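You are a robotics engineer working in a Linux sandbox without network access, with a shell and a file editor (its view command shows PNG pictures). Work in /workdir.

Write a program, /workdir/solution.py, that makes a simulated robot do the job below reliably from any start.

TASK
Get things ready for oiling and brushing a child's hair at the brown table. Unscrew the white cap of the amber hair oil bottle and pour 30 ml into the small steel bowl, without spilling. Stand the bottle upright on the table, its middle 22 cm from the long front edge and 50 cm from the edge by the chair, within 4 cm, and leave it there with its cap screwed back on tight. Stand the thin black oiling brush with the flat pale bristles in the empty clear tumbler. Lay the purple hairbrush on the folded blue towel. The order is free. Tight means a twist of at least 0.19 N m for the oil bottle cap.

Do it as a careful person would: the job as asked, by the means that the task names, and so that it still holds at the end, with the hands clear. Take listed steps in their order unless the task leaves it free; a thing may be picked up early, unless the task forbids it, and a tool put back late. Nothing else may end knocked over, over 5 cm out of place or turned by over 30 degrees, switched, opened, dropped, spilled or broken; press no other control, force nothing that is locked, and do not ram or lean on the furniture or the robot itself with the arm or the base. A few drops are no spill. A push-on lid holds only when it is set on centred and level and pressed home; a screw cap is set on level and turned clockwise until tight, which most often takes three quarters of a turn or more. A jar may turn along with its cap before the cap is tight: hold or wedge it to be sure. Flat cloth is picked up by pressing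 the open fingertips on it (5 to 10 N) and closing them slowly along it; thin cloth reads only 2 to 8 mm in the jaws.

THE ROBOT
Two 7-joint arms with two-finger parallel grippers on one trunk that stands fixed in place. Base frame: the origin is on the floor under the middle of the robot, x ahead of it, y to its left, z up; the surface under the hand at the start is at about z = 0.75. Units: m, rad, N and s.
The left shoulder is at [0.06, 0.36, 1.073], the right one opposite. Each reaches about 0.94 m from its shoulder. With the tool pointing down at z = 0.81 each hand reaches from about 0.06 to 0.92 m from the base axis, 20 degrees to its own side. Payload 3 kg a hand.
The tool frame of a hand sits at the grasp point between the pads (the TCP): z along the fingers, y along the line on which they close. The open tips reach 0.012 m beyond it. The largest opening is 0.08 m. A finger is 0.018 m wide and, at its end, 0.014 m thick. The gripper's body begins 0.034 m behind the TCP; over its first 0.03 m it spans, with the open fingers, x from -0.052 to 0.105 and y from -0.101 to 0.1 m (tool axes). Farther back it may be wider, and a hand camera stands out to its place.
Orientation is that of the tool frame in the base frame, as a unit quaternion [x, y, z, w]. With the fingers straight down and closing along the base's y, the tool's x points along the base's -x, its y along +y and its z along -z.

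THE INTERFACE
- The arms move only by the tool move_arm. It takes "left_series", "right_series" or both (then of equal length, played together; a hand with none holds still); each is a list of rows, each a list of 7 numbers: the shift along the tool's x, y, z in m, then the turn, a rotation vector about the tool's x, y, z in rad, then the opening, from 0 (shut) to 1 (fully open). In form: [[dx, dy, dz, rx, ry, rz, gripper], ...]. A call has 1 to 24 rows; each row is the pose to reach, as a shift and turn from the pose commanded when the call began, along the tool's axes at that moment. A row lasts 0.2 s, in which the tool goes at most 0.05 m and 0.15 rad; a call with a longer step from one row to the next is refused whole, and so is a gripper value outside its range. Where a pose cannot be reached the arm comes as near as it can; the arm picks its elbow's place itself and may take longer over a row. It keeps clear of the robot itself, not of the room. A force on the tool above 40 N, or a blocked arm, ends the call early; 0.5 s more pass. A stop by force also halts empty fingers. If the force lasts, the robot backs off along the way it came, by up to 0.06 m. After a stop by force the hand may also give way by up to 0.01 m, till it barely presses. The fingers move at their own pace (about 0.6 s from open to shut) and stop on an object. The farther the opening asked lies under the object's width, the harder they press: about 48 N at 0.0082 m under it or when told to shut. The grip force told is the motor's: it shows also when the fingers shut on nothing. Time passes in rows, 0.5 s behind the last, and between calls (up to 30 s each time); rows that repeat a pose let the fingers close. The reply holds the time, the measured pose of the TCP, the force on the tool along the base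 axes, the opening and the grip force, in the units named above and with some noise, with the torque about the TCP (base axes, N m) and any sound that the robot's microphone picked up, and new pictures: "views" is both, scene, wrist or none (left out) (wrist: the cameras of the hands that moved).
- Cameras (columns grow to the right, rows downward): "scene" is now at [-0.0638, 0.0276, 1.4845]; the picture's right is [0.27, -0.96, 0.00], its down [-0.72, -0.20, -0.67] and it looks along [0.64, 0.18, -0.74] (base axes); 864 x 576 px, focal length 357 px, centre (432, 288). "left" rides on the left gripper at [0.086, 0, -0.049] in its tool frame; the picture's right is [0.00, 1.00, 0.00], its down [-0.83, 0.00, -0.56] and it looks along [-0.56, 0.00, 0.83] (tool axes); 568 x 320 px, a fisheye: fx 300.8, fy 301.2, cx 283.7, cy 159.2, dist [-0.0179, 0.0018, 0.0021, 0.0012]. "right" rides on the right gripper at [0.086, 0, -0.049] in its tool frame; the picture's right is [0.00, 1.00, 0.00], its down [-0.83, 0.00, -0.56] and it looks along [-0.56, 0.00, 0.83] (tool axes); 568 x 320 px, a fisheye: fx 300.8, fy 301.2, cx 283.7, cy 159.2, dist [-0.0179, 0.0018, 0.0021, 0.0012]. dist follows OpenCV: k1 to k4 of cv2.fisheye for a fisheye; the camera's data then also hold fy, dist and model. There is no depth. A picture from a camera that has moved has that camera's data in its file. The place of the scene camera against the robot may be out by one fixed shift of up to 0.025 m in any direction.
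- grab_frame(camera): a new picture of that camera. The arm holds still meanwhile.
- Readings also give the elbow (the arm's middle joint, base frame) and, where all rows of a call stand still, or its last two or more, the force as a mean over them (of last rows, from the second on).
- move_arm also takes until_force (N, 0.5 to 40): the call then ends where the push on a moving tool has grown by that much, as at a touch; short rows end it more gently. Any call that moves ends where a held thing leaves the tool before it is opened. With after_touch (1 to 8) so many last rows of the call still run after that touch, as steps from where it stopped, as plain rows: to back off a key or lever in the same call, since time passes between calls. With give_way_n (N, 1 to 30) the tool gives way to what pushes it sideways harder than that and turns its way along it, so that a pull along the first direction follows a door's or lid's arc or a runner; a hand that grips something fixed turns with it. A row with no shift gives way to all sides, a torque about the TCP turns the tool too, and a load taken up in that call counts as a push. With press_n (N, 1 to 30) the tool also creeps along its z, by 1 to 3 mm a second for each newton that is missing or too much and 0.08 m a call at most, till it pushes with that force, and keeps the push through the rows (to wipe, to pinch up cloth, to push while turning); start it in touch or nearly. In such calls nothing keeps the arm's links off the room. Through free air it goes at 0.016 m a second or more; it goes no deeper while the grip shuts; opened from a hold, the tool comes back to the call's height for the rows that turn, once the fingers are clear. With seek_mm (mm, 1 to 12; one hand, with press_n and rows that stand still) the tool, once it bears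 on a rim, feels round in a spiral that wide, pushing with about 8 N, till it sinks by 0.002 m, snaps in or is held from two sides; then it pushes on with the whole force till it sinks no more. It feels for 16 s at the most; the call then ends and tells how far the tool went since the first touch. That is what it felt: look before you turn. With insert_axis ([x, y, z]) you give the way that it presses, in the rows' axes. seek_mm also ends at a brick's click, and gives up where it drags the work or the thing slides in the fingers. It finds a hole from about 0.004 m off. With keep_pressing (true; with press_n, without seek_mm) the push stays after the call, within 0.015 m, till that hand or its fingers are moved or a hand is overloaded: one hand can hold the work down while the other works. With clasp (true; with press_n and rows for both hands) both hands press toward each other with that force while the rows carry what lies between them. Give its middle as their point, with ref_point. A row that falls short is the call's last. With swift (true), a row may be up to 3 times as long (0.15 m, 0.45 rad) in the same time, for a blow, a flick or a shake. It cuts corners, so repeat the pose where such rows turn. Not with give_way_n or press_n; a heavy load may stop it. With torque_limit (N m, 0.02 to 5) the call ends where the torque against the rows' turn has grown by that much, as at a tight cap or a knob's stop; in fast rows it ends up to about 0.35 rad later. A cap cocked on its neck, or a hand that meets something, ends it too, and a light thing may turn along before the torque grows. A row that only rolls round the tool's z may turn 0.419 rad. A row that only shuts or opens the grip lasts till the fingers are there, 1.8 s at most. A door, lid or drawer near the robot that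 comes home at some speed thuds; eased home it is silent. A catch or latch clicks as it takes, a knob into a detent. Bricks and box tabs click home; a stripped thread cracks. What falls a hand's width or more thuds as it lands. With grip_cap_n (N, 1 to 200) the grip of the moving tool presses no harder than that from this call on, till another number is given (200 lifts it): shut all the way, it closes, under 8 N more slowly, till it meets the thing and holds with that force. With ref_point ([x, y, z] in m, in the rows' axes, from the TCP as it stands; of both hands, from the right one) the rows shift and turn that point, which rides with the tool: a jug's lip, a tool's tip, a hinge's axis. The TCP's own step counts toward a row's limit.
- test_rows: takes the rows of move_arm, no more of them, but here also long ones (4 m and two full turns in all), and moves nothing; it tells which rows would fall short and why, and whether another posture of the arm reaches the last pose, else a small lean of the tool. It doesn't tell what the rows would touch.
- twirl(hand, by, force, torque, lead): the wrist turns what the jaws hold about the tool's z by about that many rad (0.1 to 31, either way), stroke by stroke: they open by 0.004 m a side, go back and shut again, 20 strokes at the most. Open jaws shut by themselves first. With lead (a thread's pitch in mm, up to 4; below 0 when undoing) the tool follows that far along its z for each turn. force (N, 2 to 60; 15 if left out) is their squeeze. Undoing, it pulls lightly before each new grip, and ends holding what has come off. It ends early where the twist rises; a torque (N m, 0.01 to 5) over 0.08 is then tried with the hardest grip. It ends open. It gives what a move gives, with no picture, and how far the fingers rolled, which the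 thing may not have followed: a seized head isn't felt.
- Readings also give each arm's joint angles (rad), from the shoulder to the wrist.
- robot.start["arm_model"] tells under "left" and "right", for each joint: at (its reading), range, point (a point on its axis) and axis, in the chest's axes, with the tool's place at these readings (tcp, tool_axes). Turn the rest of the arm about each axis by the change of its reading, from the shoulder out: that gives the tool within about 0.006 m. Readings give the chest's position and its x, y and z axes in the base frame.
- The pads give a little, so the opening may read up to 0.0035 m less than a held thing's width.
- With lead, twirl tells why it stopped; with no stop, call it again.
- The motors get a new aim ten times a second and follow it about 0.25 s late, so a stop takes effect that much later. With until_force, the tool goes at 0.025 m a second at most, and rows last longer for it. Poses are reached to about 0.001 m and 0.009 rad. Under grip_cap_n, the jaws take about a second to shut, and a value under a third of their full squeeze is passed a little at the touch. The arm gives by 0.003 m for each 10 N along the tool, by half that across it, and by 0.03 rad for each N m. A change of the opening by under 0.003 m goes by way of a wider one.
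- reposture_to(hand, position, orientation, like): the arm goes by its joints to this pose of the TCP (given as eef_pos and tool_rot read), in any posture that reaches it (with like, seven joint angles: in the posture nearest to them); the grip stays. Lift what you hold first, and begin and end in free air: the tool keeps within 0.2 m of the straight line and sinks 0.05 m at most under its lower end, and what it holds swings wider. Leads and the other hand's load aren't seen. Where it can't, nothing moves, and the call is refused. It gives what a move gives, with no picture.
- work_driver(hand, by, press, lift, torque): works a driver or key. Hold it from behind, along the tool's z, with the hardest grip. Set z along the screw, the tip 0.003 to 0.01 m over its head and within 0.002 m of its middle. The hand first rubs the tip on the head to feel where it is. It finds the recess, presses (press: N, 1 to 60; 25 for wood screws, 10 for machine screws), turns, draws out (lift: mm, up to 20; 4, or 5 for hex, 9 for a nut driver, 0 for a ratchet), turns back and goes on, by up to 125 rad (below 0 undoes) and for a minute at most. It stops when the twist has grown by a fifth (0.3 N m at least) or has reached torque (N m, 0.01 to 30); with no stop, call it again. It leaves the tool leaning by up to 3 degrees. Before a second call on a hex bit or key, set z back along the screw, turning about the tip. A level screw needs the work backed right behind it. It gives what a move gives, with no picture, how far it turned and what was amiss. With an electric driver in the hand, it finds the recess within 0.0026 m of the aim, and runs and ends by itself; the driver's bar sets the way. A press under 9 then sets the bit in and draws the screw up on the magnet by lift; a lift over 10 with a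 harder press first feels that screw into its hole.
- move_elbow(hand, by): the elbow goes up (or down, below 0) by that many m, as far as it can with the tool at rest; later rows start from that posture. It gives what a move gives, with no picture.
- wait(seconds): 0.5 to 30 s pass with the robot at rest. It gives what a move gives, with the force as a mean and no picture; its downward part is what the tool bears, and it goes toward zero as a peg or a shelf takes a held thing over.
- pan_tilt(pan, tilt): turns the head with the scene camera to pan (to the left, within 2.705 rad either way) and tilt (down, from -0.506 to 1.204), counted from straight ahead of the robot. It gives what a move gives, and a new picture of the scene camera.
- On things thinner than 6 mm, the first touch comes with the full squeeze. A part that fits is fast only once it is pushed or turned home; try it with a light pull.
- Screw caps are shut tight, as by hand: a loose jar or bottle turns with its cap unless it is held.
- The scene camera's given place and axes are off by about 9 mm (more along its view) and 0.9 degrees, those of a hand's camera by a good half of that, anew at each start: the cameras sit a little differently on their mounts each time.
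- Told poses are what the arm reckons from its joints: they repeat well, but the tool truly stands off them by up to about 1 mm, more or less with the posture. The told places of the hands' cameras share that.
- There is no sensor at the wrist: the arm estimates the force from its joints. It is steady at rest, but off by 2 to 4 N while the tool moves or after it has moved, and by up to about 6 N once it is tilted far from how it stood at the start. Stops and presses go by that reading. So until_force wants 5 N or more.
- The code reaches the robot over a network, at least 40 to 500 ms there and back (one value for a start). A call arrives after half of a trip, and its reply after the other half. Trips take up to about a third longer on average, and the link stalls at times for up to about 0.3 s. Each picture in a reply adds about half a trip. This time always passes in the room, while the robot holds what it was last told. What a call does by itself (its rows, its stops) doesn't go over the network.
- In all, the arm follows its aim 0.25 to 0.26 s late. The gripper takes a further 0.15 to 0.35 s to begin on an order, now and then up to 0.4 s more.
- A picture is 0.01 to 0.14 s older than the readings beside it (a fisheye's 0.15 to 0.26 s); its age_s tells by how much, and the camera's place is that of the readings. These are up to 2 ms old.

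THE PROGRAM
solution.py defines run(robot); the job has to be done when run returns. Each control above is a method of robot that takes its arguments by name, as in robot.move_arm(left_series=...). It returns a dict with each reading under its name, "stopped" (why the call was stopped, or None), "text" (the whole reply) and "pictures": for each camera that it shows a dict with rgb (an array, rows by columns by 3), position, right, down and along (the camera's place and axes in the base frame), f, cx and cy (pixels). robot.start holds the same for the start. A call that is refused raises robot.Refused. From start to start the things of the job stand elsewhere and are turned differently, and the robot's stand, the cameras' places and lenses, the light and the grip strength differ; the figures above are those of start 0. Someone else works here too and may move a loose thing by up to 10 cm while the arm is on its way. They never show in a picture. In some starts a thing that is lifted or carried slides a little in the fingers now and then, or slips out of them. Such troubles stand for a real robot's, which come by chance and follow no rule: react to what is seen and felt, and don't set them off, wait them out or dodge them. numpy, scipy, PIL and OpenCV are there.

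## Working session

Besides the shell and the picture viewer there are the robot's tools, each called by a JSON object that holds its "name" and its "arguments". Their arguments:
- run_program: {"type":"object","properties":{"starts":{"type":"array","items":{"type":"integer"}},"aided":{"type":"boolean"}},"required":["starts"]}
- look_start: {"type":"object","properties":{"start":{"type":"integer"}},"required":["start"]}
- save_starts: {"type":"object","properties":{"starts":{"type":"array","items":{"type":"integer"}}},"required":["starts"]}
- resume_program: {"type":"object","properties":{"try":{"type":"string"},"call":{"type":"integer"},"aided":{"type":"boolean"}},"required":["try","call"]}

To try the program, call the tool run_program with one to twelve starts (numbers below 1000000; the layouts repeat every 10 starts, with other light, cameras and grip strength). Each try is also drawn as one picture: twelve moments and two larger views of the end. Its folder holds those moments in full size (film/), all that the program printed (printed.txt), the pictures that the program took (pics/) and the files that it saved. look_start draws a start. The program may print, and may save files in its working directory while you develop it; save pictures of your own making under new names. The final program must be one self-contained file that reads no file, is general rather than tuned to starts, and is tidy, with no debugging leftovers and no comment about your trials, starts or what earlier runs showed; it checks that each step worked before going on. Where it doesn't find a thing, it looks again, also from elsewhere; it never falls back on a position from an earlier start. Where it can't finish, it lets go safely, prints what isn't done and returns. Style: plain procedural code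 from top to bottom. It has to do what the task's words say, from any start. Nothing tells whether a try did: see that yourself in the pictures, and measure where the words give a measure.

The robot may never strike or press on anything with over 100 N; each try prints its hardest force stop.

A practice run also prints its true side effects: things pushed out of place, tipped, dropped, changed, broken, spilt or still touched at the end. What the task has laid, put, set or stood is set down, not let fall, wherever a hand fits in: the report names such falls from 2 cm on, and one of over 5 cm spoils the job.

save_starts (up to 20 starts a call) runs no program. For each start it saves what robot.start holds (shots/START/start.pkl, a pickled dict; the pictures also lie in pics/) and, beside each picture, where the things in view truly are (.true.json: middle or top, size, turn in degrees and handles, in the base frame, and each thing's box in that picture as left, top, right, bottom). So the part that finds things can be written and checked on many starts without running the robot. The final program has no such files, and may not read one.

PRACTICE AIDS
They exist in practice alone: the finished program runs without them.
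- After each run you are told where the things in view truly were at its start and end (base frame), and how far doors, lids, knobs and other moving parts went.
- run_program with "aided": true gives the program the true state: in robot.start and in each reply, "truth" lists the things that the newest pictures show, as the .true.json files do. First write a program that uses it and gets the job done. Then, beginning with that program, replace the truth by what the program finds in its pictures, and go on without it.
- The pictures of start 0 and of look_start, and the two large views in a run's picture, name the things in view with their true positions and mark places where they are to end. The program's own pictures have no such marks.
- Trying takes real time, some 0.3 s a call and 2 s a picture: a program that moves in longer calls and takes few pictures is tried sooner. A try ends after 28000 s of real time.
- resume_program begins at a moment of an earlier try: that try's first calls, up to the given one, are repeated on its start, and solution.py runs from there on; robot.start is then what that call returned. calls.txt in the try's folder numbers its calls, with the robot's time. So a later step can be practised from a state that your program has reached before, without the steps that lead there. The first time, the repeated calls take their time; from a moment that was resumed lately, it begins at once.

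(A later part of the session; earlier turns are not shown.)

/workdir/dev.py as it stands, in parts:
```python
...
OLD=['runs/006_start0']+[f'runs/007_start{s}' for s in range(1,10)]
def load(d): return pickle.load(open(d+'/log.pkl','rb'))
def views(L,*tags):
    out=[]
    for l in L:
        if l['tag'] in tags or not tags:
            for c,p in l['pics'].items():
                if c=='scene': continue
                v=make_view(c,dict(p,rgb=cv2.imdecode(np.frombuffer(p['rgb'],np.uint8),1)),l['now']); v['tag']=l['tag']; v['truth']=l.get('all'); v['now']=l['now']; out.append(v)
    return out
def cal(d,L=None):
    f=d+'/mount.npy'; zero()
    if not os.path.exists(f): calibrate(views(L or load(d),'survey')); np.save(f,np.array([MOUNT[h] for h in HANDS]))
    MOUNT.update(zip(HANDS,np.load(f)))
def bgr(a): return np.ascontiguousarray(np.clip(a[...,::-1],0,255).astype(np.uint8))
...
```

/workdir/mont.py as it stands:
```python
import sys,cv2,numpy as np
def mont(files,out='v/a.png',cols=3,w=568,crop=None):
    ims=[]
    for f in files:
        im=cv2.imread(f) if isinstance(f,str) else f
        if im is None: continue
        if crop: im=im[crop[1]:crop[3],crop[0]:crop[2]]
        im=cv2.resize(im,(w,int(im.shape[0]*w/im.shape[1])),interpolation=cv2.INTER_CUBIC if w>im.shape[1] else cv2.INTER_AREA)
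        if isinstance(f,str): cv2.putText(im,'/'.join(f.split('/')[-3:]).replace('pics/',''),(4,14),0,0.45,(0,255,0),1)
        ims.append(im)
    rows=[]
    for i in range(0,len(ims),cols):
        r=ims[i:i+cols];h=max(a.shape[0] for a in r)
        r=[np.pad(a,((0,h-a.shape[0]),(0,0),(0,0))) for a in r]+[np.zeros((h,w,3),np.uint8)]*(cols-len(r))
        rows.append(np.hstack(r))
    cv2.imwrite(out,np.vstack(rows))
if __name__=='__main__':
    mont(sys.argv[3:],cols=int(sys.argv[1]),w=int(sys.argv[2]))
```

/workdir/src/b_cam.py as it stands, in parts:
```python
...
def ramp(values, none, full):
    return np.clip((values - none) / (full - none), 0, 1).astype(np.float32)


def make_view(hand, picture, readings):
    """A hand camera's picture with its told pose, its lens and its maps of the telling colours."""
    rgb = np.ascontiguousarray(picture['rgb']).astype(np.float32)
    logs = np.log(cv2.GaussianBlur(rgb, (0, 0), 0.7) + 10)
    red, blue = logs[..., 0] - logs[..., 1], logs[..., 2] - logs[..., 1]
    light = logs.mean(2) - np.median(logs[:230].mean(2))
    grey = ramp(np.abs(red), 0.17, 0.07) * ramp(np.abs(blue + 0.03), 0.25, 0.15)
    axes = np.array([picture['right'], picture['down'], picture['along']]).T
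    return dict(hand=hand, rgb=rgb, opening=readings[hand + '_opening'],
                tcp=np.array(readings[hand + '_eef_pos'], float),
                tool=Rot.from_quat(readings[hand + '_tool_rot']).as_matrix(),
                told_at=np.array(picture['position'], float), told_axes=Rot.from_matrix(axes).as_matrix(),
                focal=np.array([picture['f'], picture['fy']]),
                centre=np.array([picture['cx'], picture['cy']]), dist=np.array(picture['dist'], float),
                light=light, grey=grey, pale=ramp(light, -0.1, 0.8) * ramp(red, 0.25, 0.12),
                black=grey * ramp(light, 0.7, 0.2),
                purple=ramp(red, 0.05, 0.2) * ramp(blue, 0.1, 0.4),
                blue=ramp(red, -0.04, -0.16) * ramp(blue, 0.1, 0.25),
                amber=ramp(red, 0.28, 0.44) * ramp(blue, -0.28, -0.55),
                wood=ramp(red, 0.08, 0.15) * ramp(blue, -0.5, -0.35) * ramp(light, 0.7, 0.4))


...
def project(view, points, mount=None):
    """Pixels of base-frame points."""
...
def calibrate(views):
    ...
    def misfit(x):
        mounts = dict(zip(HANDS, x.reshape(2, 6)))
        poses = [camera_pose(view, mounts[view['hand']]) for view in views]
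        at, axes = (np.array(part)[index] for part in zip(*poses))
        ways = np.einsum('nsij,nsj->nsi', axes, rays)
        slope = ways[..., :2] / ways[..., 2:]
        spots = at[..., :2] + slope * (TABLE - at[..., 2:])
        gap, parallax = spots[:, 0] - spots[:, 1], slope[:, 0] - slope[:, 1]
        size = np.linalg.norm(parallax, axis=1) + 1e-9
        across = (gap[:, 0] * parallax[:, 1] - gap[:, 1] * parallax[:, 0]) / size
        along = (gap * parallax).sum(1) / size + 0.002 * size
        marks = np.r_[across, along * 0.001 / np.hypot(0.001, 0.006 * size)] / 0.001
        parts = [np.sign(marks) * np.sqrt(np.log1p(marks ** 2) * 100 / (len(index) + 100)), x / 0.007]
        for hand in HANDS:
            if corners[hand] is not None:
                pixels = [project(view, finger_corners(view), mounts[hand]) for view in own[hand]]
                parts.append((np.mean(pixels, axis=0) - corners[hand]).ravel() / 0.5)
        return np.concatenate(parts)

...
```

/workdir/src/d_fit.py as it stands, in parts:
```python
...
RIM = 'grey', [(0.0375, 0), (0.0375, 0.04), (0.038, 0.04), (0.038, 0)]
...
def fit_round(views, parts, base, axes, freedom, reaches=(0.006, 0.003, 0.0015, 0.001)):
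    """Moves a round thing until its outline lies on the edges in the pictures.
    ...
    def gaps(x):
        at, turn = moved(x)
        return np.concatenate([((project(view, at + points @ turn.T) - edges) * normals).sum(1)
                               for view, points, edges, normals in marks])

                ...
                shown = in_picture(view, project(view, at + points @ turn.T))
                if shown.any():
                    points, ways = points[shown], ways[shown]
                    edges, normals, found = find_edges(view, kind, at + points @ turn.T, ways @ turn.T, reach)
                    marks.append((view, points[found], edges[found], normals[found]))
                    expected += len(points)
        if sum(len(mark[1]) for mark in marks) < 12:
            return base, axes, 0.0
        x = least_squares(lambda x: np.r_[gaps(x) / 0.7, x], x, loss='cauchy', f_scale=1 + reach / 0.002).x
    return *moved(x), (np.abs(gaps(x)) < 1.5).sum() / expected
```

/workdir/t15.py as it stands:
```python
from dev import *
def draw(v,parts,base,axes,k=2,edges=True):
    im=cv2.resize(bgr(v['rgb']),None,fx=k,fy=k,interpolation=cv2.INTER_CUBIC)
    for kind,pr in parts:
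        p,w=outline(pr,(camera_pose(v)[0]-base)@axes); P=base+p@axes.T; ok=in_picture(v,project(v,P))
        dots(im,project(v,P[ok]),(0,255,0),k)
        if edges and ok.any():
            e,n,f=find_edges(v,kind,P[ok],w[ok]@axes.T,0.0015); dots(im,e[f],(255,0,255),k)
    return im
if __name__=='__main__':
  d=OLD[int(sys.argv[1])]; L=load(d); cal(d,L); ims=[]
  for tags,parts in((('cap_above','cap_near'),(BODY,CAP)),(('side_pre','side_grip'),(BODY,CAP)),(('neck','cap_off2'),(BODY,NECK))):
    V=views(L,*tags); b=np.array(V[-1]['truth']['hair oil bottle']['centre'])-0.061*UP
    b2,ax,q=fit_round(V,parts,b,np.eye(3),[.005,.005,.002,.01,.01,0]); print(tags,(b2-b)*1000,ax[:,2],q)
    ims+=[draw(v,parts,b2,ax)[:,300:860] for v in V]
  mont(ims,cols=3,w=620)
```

View /workdir/v/a.png

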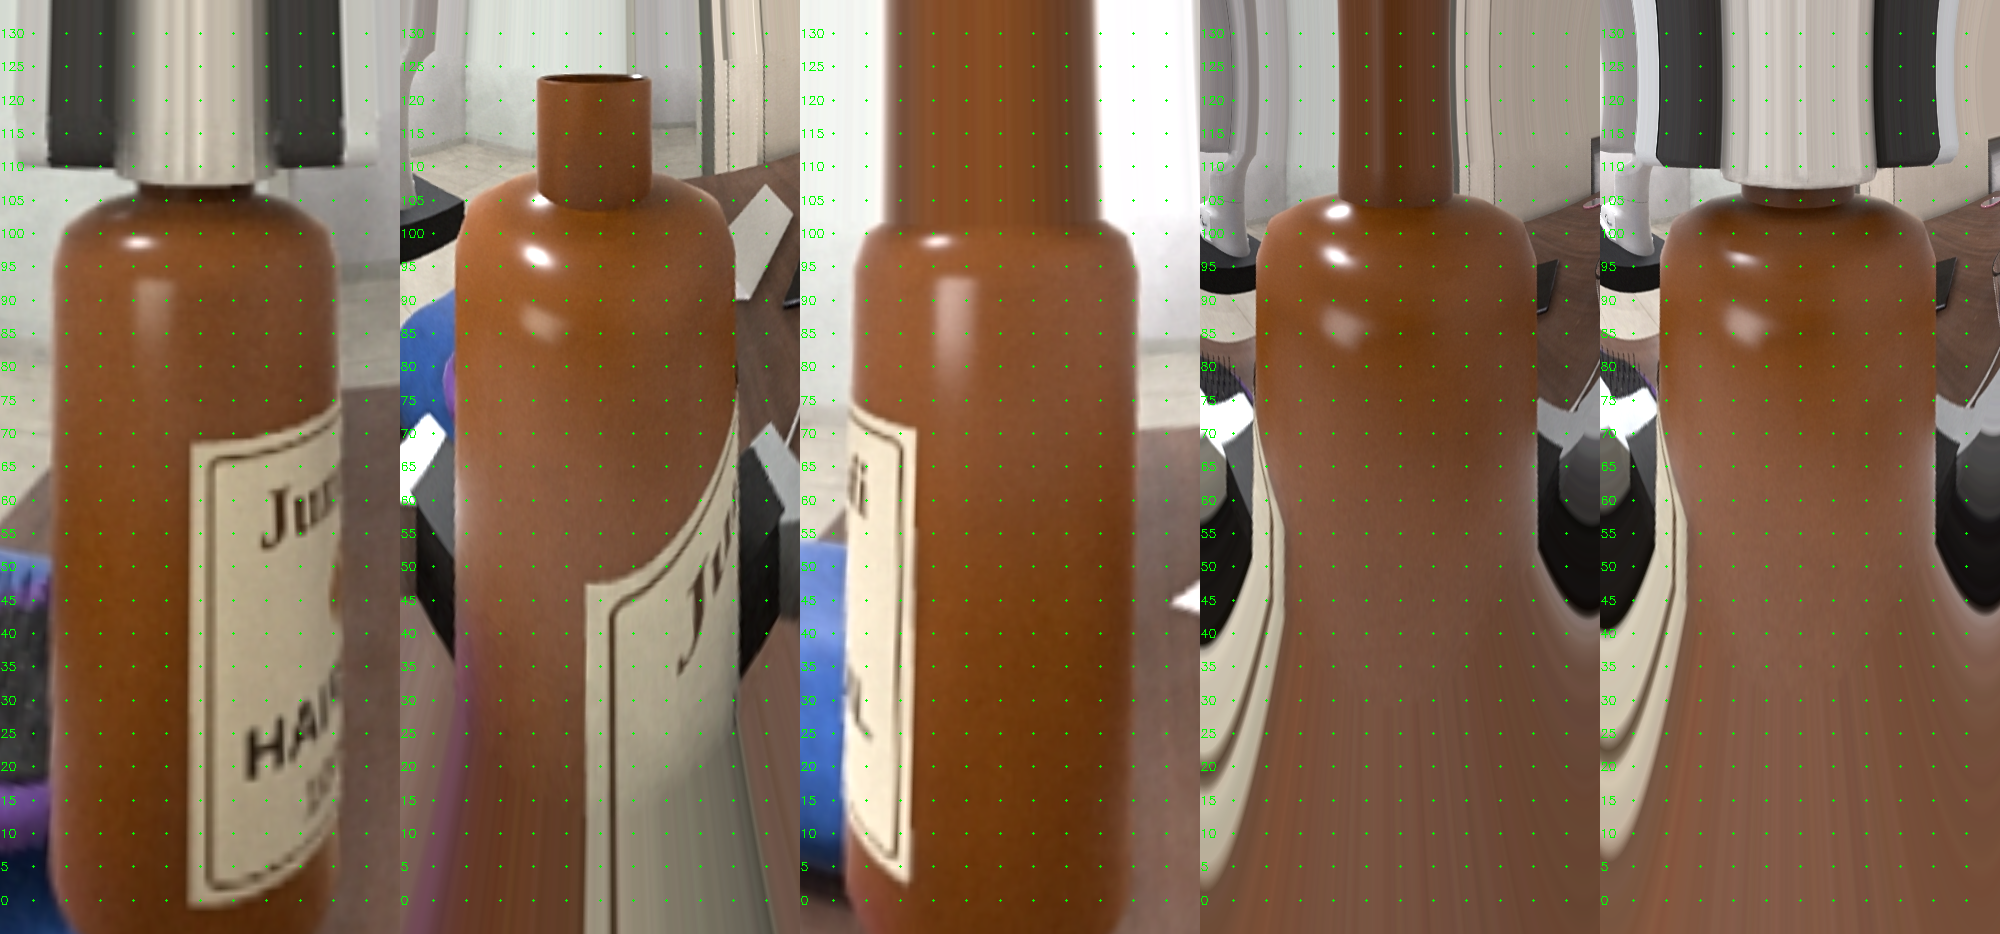

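```bash
cd /workdir; python3 - <<'E'
s=open('src/d_fit.py').read()
a=s.index('BODY ='); b=s.index('RIM =')
s=s[:a]+'''FOOT = 'amber', [(0, 0), (0, 0.018), (0.001, 0.0203), (0.004, 0.0213), (0.009, 0.0213)]
SHOULDER = 'amber', [(0.078, 0.0213), (0.094, 0.0213), (0.099, 0.0203), (0.102, 0.018), (0.105, 0.0125)]
MOUTH = 'hollow', [(0.1215, 0), (0.1215, 0.0072), (0.122, 0.0072), (0.122, 0)]
CAP = 'pale', [(0.108, 0), (0.108, 0.012), (0.129, 0.012), (0.13, 0.011), (0.13, 0)]
'''+s[b:]
open('src/d_fit.py','w').write(s)
s=open('src/b_cam.py').read()
s=s.replace("black=grey * ramp(light, 0.7, 0.2),","black=grey * ramp(light, 0.7, 0.2), hollow=ramp(light, -0.3, -1.3),")
open('src/b_cam.py','w').write(s)
E
cat > t17.py <<'E'
from t15 import *
ims=[];E={}
for d in OLD:
  L=load(d); cal(d,L)
  for tags,parts,fr in((('cap_above','cap_near'),(FOOT,SHOULDER,CAP),[.005,.005,.0003,.003,.003,0]),(('cap_lift',),(FOOT,SHOULDER,CAP),[.003,.003,.006,.03,.03,0]),(('cap_off','cap_off2'),(FOOT,SHOULDER,MOUTH),[.005,.005,.005,.03,.03,0])):
    V=views(L,*tags)
    if not V: continue
    b=np.array(V[-1]['truth']['hair oil bottle']['centre'])-0.061*UP
    b2,ax,q=fit_round(V,parts,b+[0.002,-0.003,0],np.eye(3),fr); top=b2+0.12*ax[:,2]
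    E.setdefault(tags,[]).append([*(top-b-0.12*UP)*1000,*np.degrees(ax[:2,2]),q])
    if d in OLD[4:7]: ims+=[draw(v,parts,b2,ax)[60:,380:780] for v in V]
for t,e in E.items(): print(t); print(np.round(e,2)); print(np.round(np.mean(e,0),2),np.round(np.std(e,0),2))
mont(ims,cols=5,w=380)
E
python3 t17.py
```

```text
('cap_above', 'cap_near')
[[-0.75 -0.2  -0.1   0.05  0.    0.56]
 [-0.71  2.73  1.69 -1.59  5.46  0.61]
 [ 0.66  1.84  2.32 -0.1   0.45  0.75]
 [-0.28  1.36  0.8  -1.3   5.58  0.63]
 [ 0.81  0.14  1.23  0.07  0.21  0.71]
 [-0.14  3.39  1.69  0.14  4.85  0.62]
 [-0.1   0.35  1.5  -0.01  0.02  0.61]
 [ 0.65  1.17  0.57 -0.38  0.85  0.62]
 [-0.73  1.87  3.27 -1.31  5.16  0.61]
 [ 0.32  1.66  1.12 -1.34  4.75  0.65]]
[-0.03  1.43  1.41 -0.58  2.73  0.64] [0.58 1.07 0.89 0.68 2.45 0.05]
('cap_lift',)
[[ -0.37   1.95   0.71  -1.18   3.8    0.27]
 [  0.2    3.78   1.46   0.16   4.58   0.31]
 [  0.52   0.65   0.89   0.1    0.16   0.46]
 [  2.79 -12.7  -11.86   2.44   0.94   0.31]
 [  2.06 -14.25 -12.26   0.16  -5.38   0.48]
 [  1.89 -11.47 -11.76   1.49  -4.34   0.4 ]
 [  1.47 -11.98 -10.13   4.31  -3.99   0.28]
 [  3.58 -12.52 -10.8    3.37  -3.88   0.3 ]
 [ -0.33   4.     3.14   0.03   5.74   0.36]
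 [  1.04   0.29  -1.37   0.37   0.35   0.55]]
[ 1.28 -5.23 -5.2   1.13 -0.2   0.37] [1.25 7.47 6.27 1.64 3.84 0.09]
('cap_off', 'cap_off2')
[[-1.34 -1.12 -0.24 -2.18  0.98  0.41]
 [ 0.56  0.04  0.55  0.1   4.27  0.38]
 [ 0.12 -0.59 -0.26 -0.19 -0.36  0.5 ]
 [-0.61 -1.67 -0.42  0.24  3.71  0.39]
 [ 0.14 -1.36  0.37 -0.65 -0.88  0.5 ]
 [ 0.91  1.22 -0.24  1.23  1.08  0.46]
 [-1.29 -0.74  0.21 -0.07  0.04  0.4 ]
 [ 0.3  -1.43 -1.11  1.21  1.35  0.43]
 [-0.29 -0.    0.53  0.15  3.44  0.5 ]
 [ 0.2  -0.24  0.12 -1.65  3.49  0.42]]
[-0.13 -0.59 -0.05 -0.18  1.71  0.44] [0.71 0.83 0.48 1.03 1.78 0.05]
```

View /workdir/v/a.png

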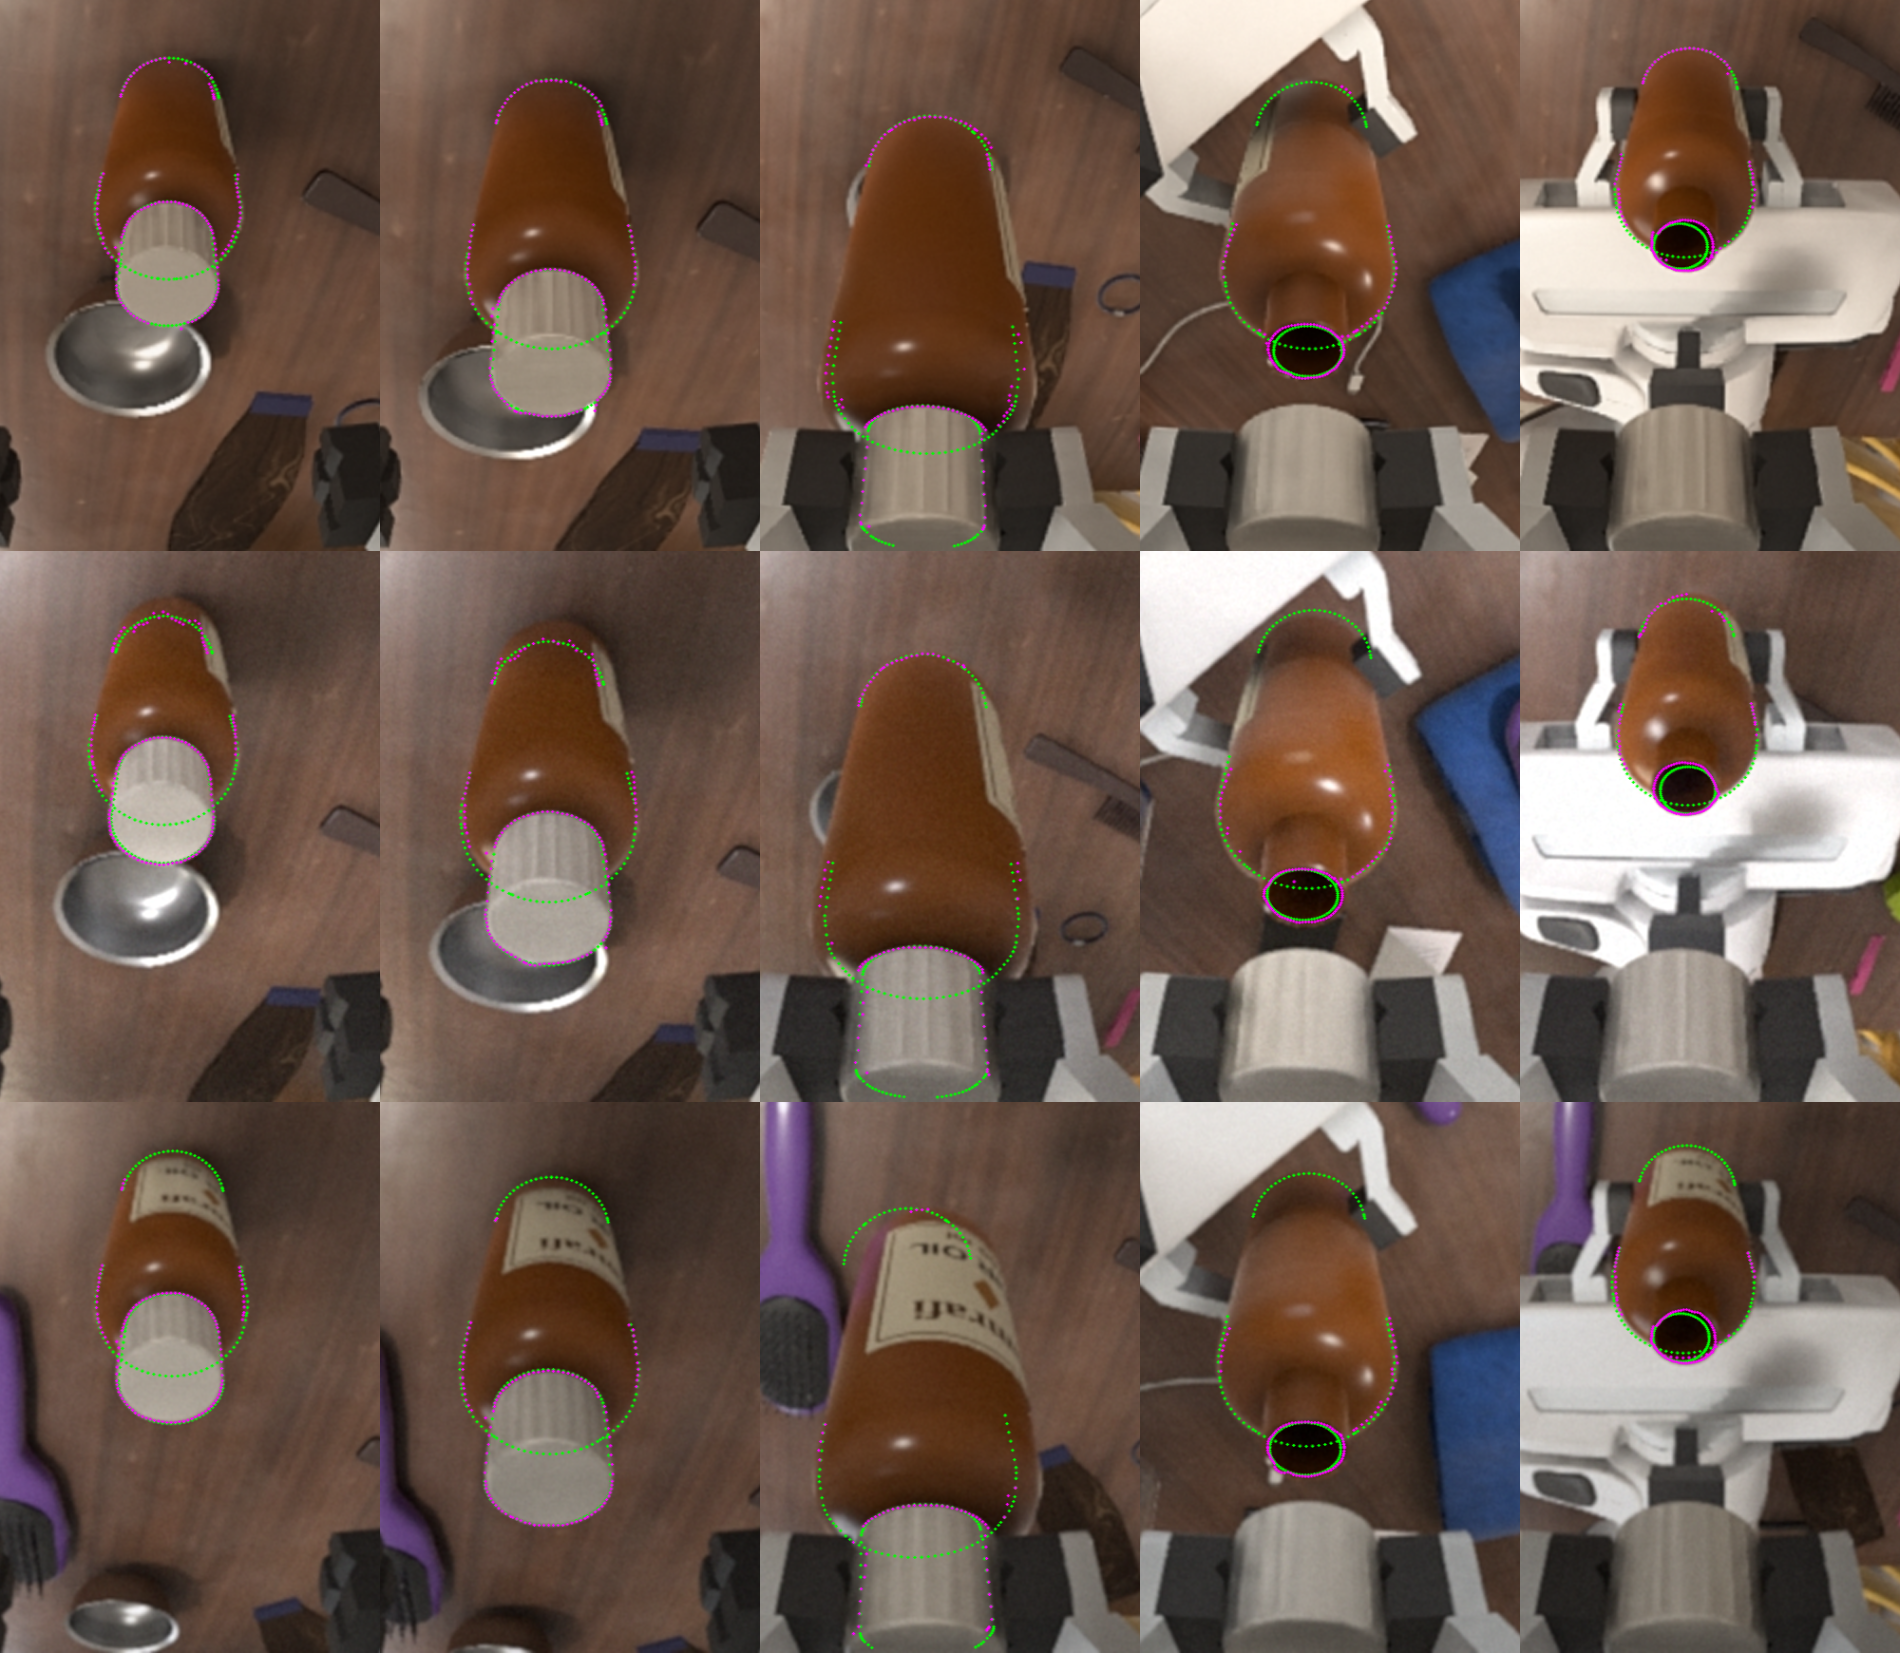

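```bash
cd /workdir; cat > t18.py <<'E'
from dev import *
for d in OLD:
    L=load(d); print(d[-6:])
    for n,h,tags in(('hairbrush','left',('hb_grip','hb_lift','hb_carry','hb_down')),('oiling brush','right',('ob_grip','ob_lift','ob_carry','ob_down')),('hair oil bottle','left',('cap_grip','cap_lift','goal_above')),('hair oil bottle','right',('side_grip','neck','pour_pre','poured_r','neck2')),('oil bottle cap','left',('cap_grip','cap_off','watch','poured','cap_over'))):
        o=[]
        for l in L:
            t=[t for t in l['truth'] or [] if t['name']==n]
            if l['tag'] in tags and t:
                R=Rot.from_quat(l['now'][h+'_tool_rot']).as_matrix(); o.append((np.round(R.T@(np.array(t[0]['centre'])-l['now'][h+'_eef_pos'])*1000).astype(int).tolist(),t[0].get('tilt',0)))
        if o and np.ptp([a for a,_ in o],axis=0).max()>3: print('   ',n,h,*o)
print(t)
E
python3 t18.py
```

```text
start0
    hair oil bottle left ([0, 0, 61], 0) ([-1, 0, 61], 1) ([-1, 0, 65], 1)
start1
    hairbrush left ([40, 0, -6], 2) ([37, 0, 154], 3) ([-229, -103, 170], 3) ([-229, -102, 48], 3)
    oiling brush right ([100, -7, 59], 0) ([-1, -8, 277], 0) ([541, 105, -177], 0) ([416, 104, -284], 0)
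start2
    hairbrush left ([-95, 0, -6], 3) ([-95, 0, -6], 3) ([-96, 0, 0], 4) ([-96, 0, -4], 1)
    oiling brush right ([-104, 48, 792], 0) ([-204, 46, 1010], 0) ([1182, 152, 225], 0) ([1057, 150, 121], 0)
start3
    oiling brush right ([-29, 0, 124], 0) ([-6, 1, 255], 0) ([-424, -379, -136], 0) ([-272, -381, -203], 0)
start4
start5
    oiling brush right ([82, 1, 49], 1) ([82, 1, 49], 1) ([83, 1, 51], 75) ([85, 2, 43], 73)
start6
    hairbrush left ([14, 44, 10], 3) ([16, 43, 174], 3) ([-431, 93, 170], 3) ([-429, 92, 47], 3)
    oiling brush right ([196, 0, 103], 0) ([95, -1, 323], 0) ([605, -168, -208], 0) ([562, -187, -258], 0)
start7
    oiling brush right ([207, -3, 110], 0) ([107, -3, 327], 0) ([470, 43, -92], 0) ([343, 43, -198], 0)
start8
    oiling brush right ([-47, 0, 18], 0) ([-47, 0, 18], 0) ([-52, 1, 19], 75) ([-52, 0, 19], 75)
    hair oil bottle left ([0, 0, 61], 0) ([0, -1, 73], 1) ([-3, -1, 73], 0)
    oil bottle cap left ([0, -1, 3], 0) ([-1, 0, 14], 0) ([0, -1, 14], 20) ([-1, -1, 15], 20) ([-1, 0, 15], 0)
start9
    oiling brush right ([-218, 111, 728], 169) ([-325, 110, 954], 180) ([1098, 176, 325], 180) ([971, 167, 225], 180)
[{'name': 'oil bottle cap', 'centre': [0.568, 0.06, 0.869], 'size': [0.025, 0.024, 0.022], 'yaw': 90.0, 'tilt': 0, 'foot_top_z': [0.858, 0.88]}]
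```

```bash
cd /workdir
python3 - <<'E'
s=open('/workdir/src/d_fit.py').read()
a=s.index('FOOT ='); b=s.index('SHOULDER =')
s=s[:a]+s[b:]
s=s.replace("0.0072","0.0081")
s=s.replace("""        x = least_squares(lambda x: np.r_[gaps(x) / 0.7, x], x, loss='cauchy', f_scale=1 + reach / 0.002).x""","""        slack = 0.6 + reach / 0.002
        x = least_squares(lambda x: np.r_[softened(gaps(x) / slack) * slack / 2, x], x).x""")
open('/workdir/src/d_fit.py','w').write(s)
s=open('/workdir/src/b_cam.py').read()
s=s.replace("np.sign(marks) * np.sqrt(np.log1p(marks ** 2) * 100 / (len(index) + 100))","softened(marks) * np.sqrt(100 / (len(index) + 100))")
s=s.replace("def make_view(",'''def softened(errors):
    """Errors shrunk so that gross ones count little in a least-squares fit."""
    return np.sign(errors) * np.sqrt(np.log1p(errors ** 2))


def make_view(''')
open('/workdir/src/b_cam.py','w').write(s)
E
cat > t19.py <<'E'
from t15 import *
ims=[]
def yel(v):
    l=np.log(cv2.GaussianBlur(v['rgb'],(0,0),0.6)+5); return (l[...,0]+l[...,1])/2-l[...,2]
for k in (0,2,3,4,5,6,9):
  d=OLD[k]; L=load(d); cal(d,L)
  V=views(L,'watch','pour87','pour90','pour93','poured'); c=np.array(V[0]['truth']['steel oil bowl']['centre']); c[2]=0.75
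  for v in V:
    b,ax,q=fit_round([v],[RIM],c,np.eye(3),[.005,.005,0,0,0,0]); print(k,v['tag'],np.round((b-c)*1000,2)[:2],round(q,2),end=' | ')
  print()
  b,ax,q=fit_round(V[:1],[RIM],c,np.eye(3),[.005,.005,0,0,0,0])
  u,w=project(V[0],b+0.03*UP).astype(int)
  cr=lambda a,k=1:a[(w-50)*k:(w+50)*k,(u-70)*k:(u+70)*k]
  ims.append(cr(draw(V[0],[RIM],b,ax,3),3))
  for v in V[1:]: ims.append(bgr(np.dstack([cr(yel(v)-yel(V[0]))*700+60]*3)))
mont(ims,cols=5,w=380)
E
python3 t19.py
```

```text
0 watch [-0.57  2.95] 0.44 | 0 pour87 [-1.28  3.45] 0.48 | 0 pour90 [-1.41  3.5 ] 0.48 | 0 pour93 [-1.62  3.72] 0.48 | 0 poured [-1.17  2.54] 0.48 | 
2 watch [1.44 3.65] 0.57 | 2 pour87 [0.87 4.51] 0.53 | 2 pour90 [1.   4.45] 0.47 | 2 pour93 [1.44 4.28] 0.43 | 2 poured [1.57 3.67] 0.63 | 
3 watch [0.5  2.85] 0.55 | 3 pour87 [-0.09  3.55] 0.55 | 3 pour90 [-0.41  3.77] 0.52 | 3 pour93 [-0.63  3.78] 0.57 | 3 poured [0.49 2.79] 0.53 | 
4 watch [2.46 2.65] 0.49 | 4 pour87 [2.52 2.76] 0.64 | 4 pour90 [2.51 2.65] 0.67 | 4 pour93 [2.39 2.89] 0.52 | 4 poured [2.17 2.84] 0.49 | 
5 watch [1.01 4.72] 0.51 | 5 pour87 [0.7  4.82] 0.44 | 5 pour90 [-0.32  5.47] 0.48 | 5 pour93 [-0.47  5.52] 0.51 | 5 poured [1.2  4.02] 0.57 | 
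6 watch [-1.46  3.98] 0.52 | 6 pour87 [-0.16  3.53] 0.47 | 6 pour90 [-0.63  3.57] 0.49 | 6 pour93 [-0.7   3.74] 0.49 | 6 poured [0.81 2.61] 0.48 | 
9 watch [1.68 3.16] 0.53 | 9 pour87 [1.23 3.84] 0.56 | 9 pour90 [1.23 3.89] 0.48 | 9 pour93 [1.17 3.96] 0.51 | 9 poured [1.54 3.08] 0.53 | 
```

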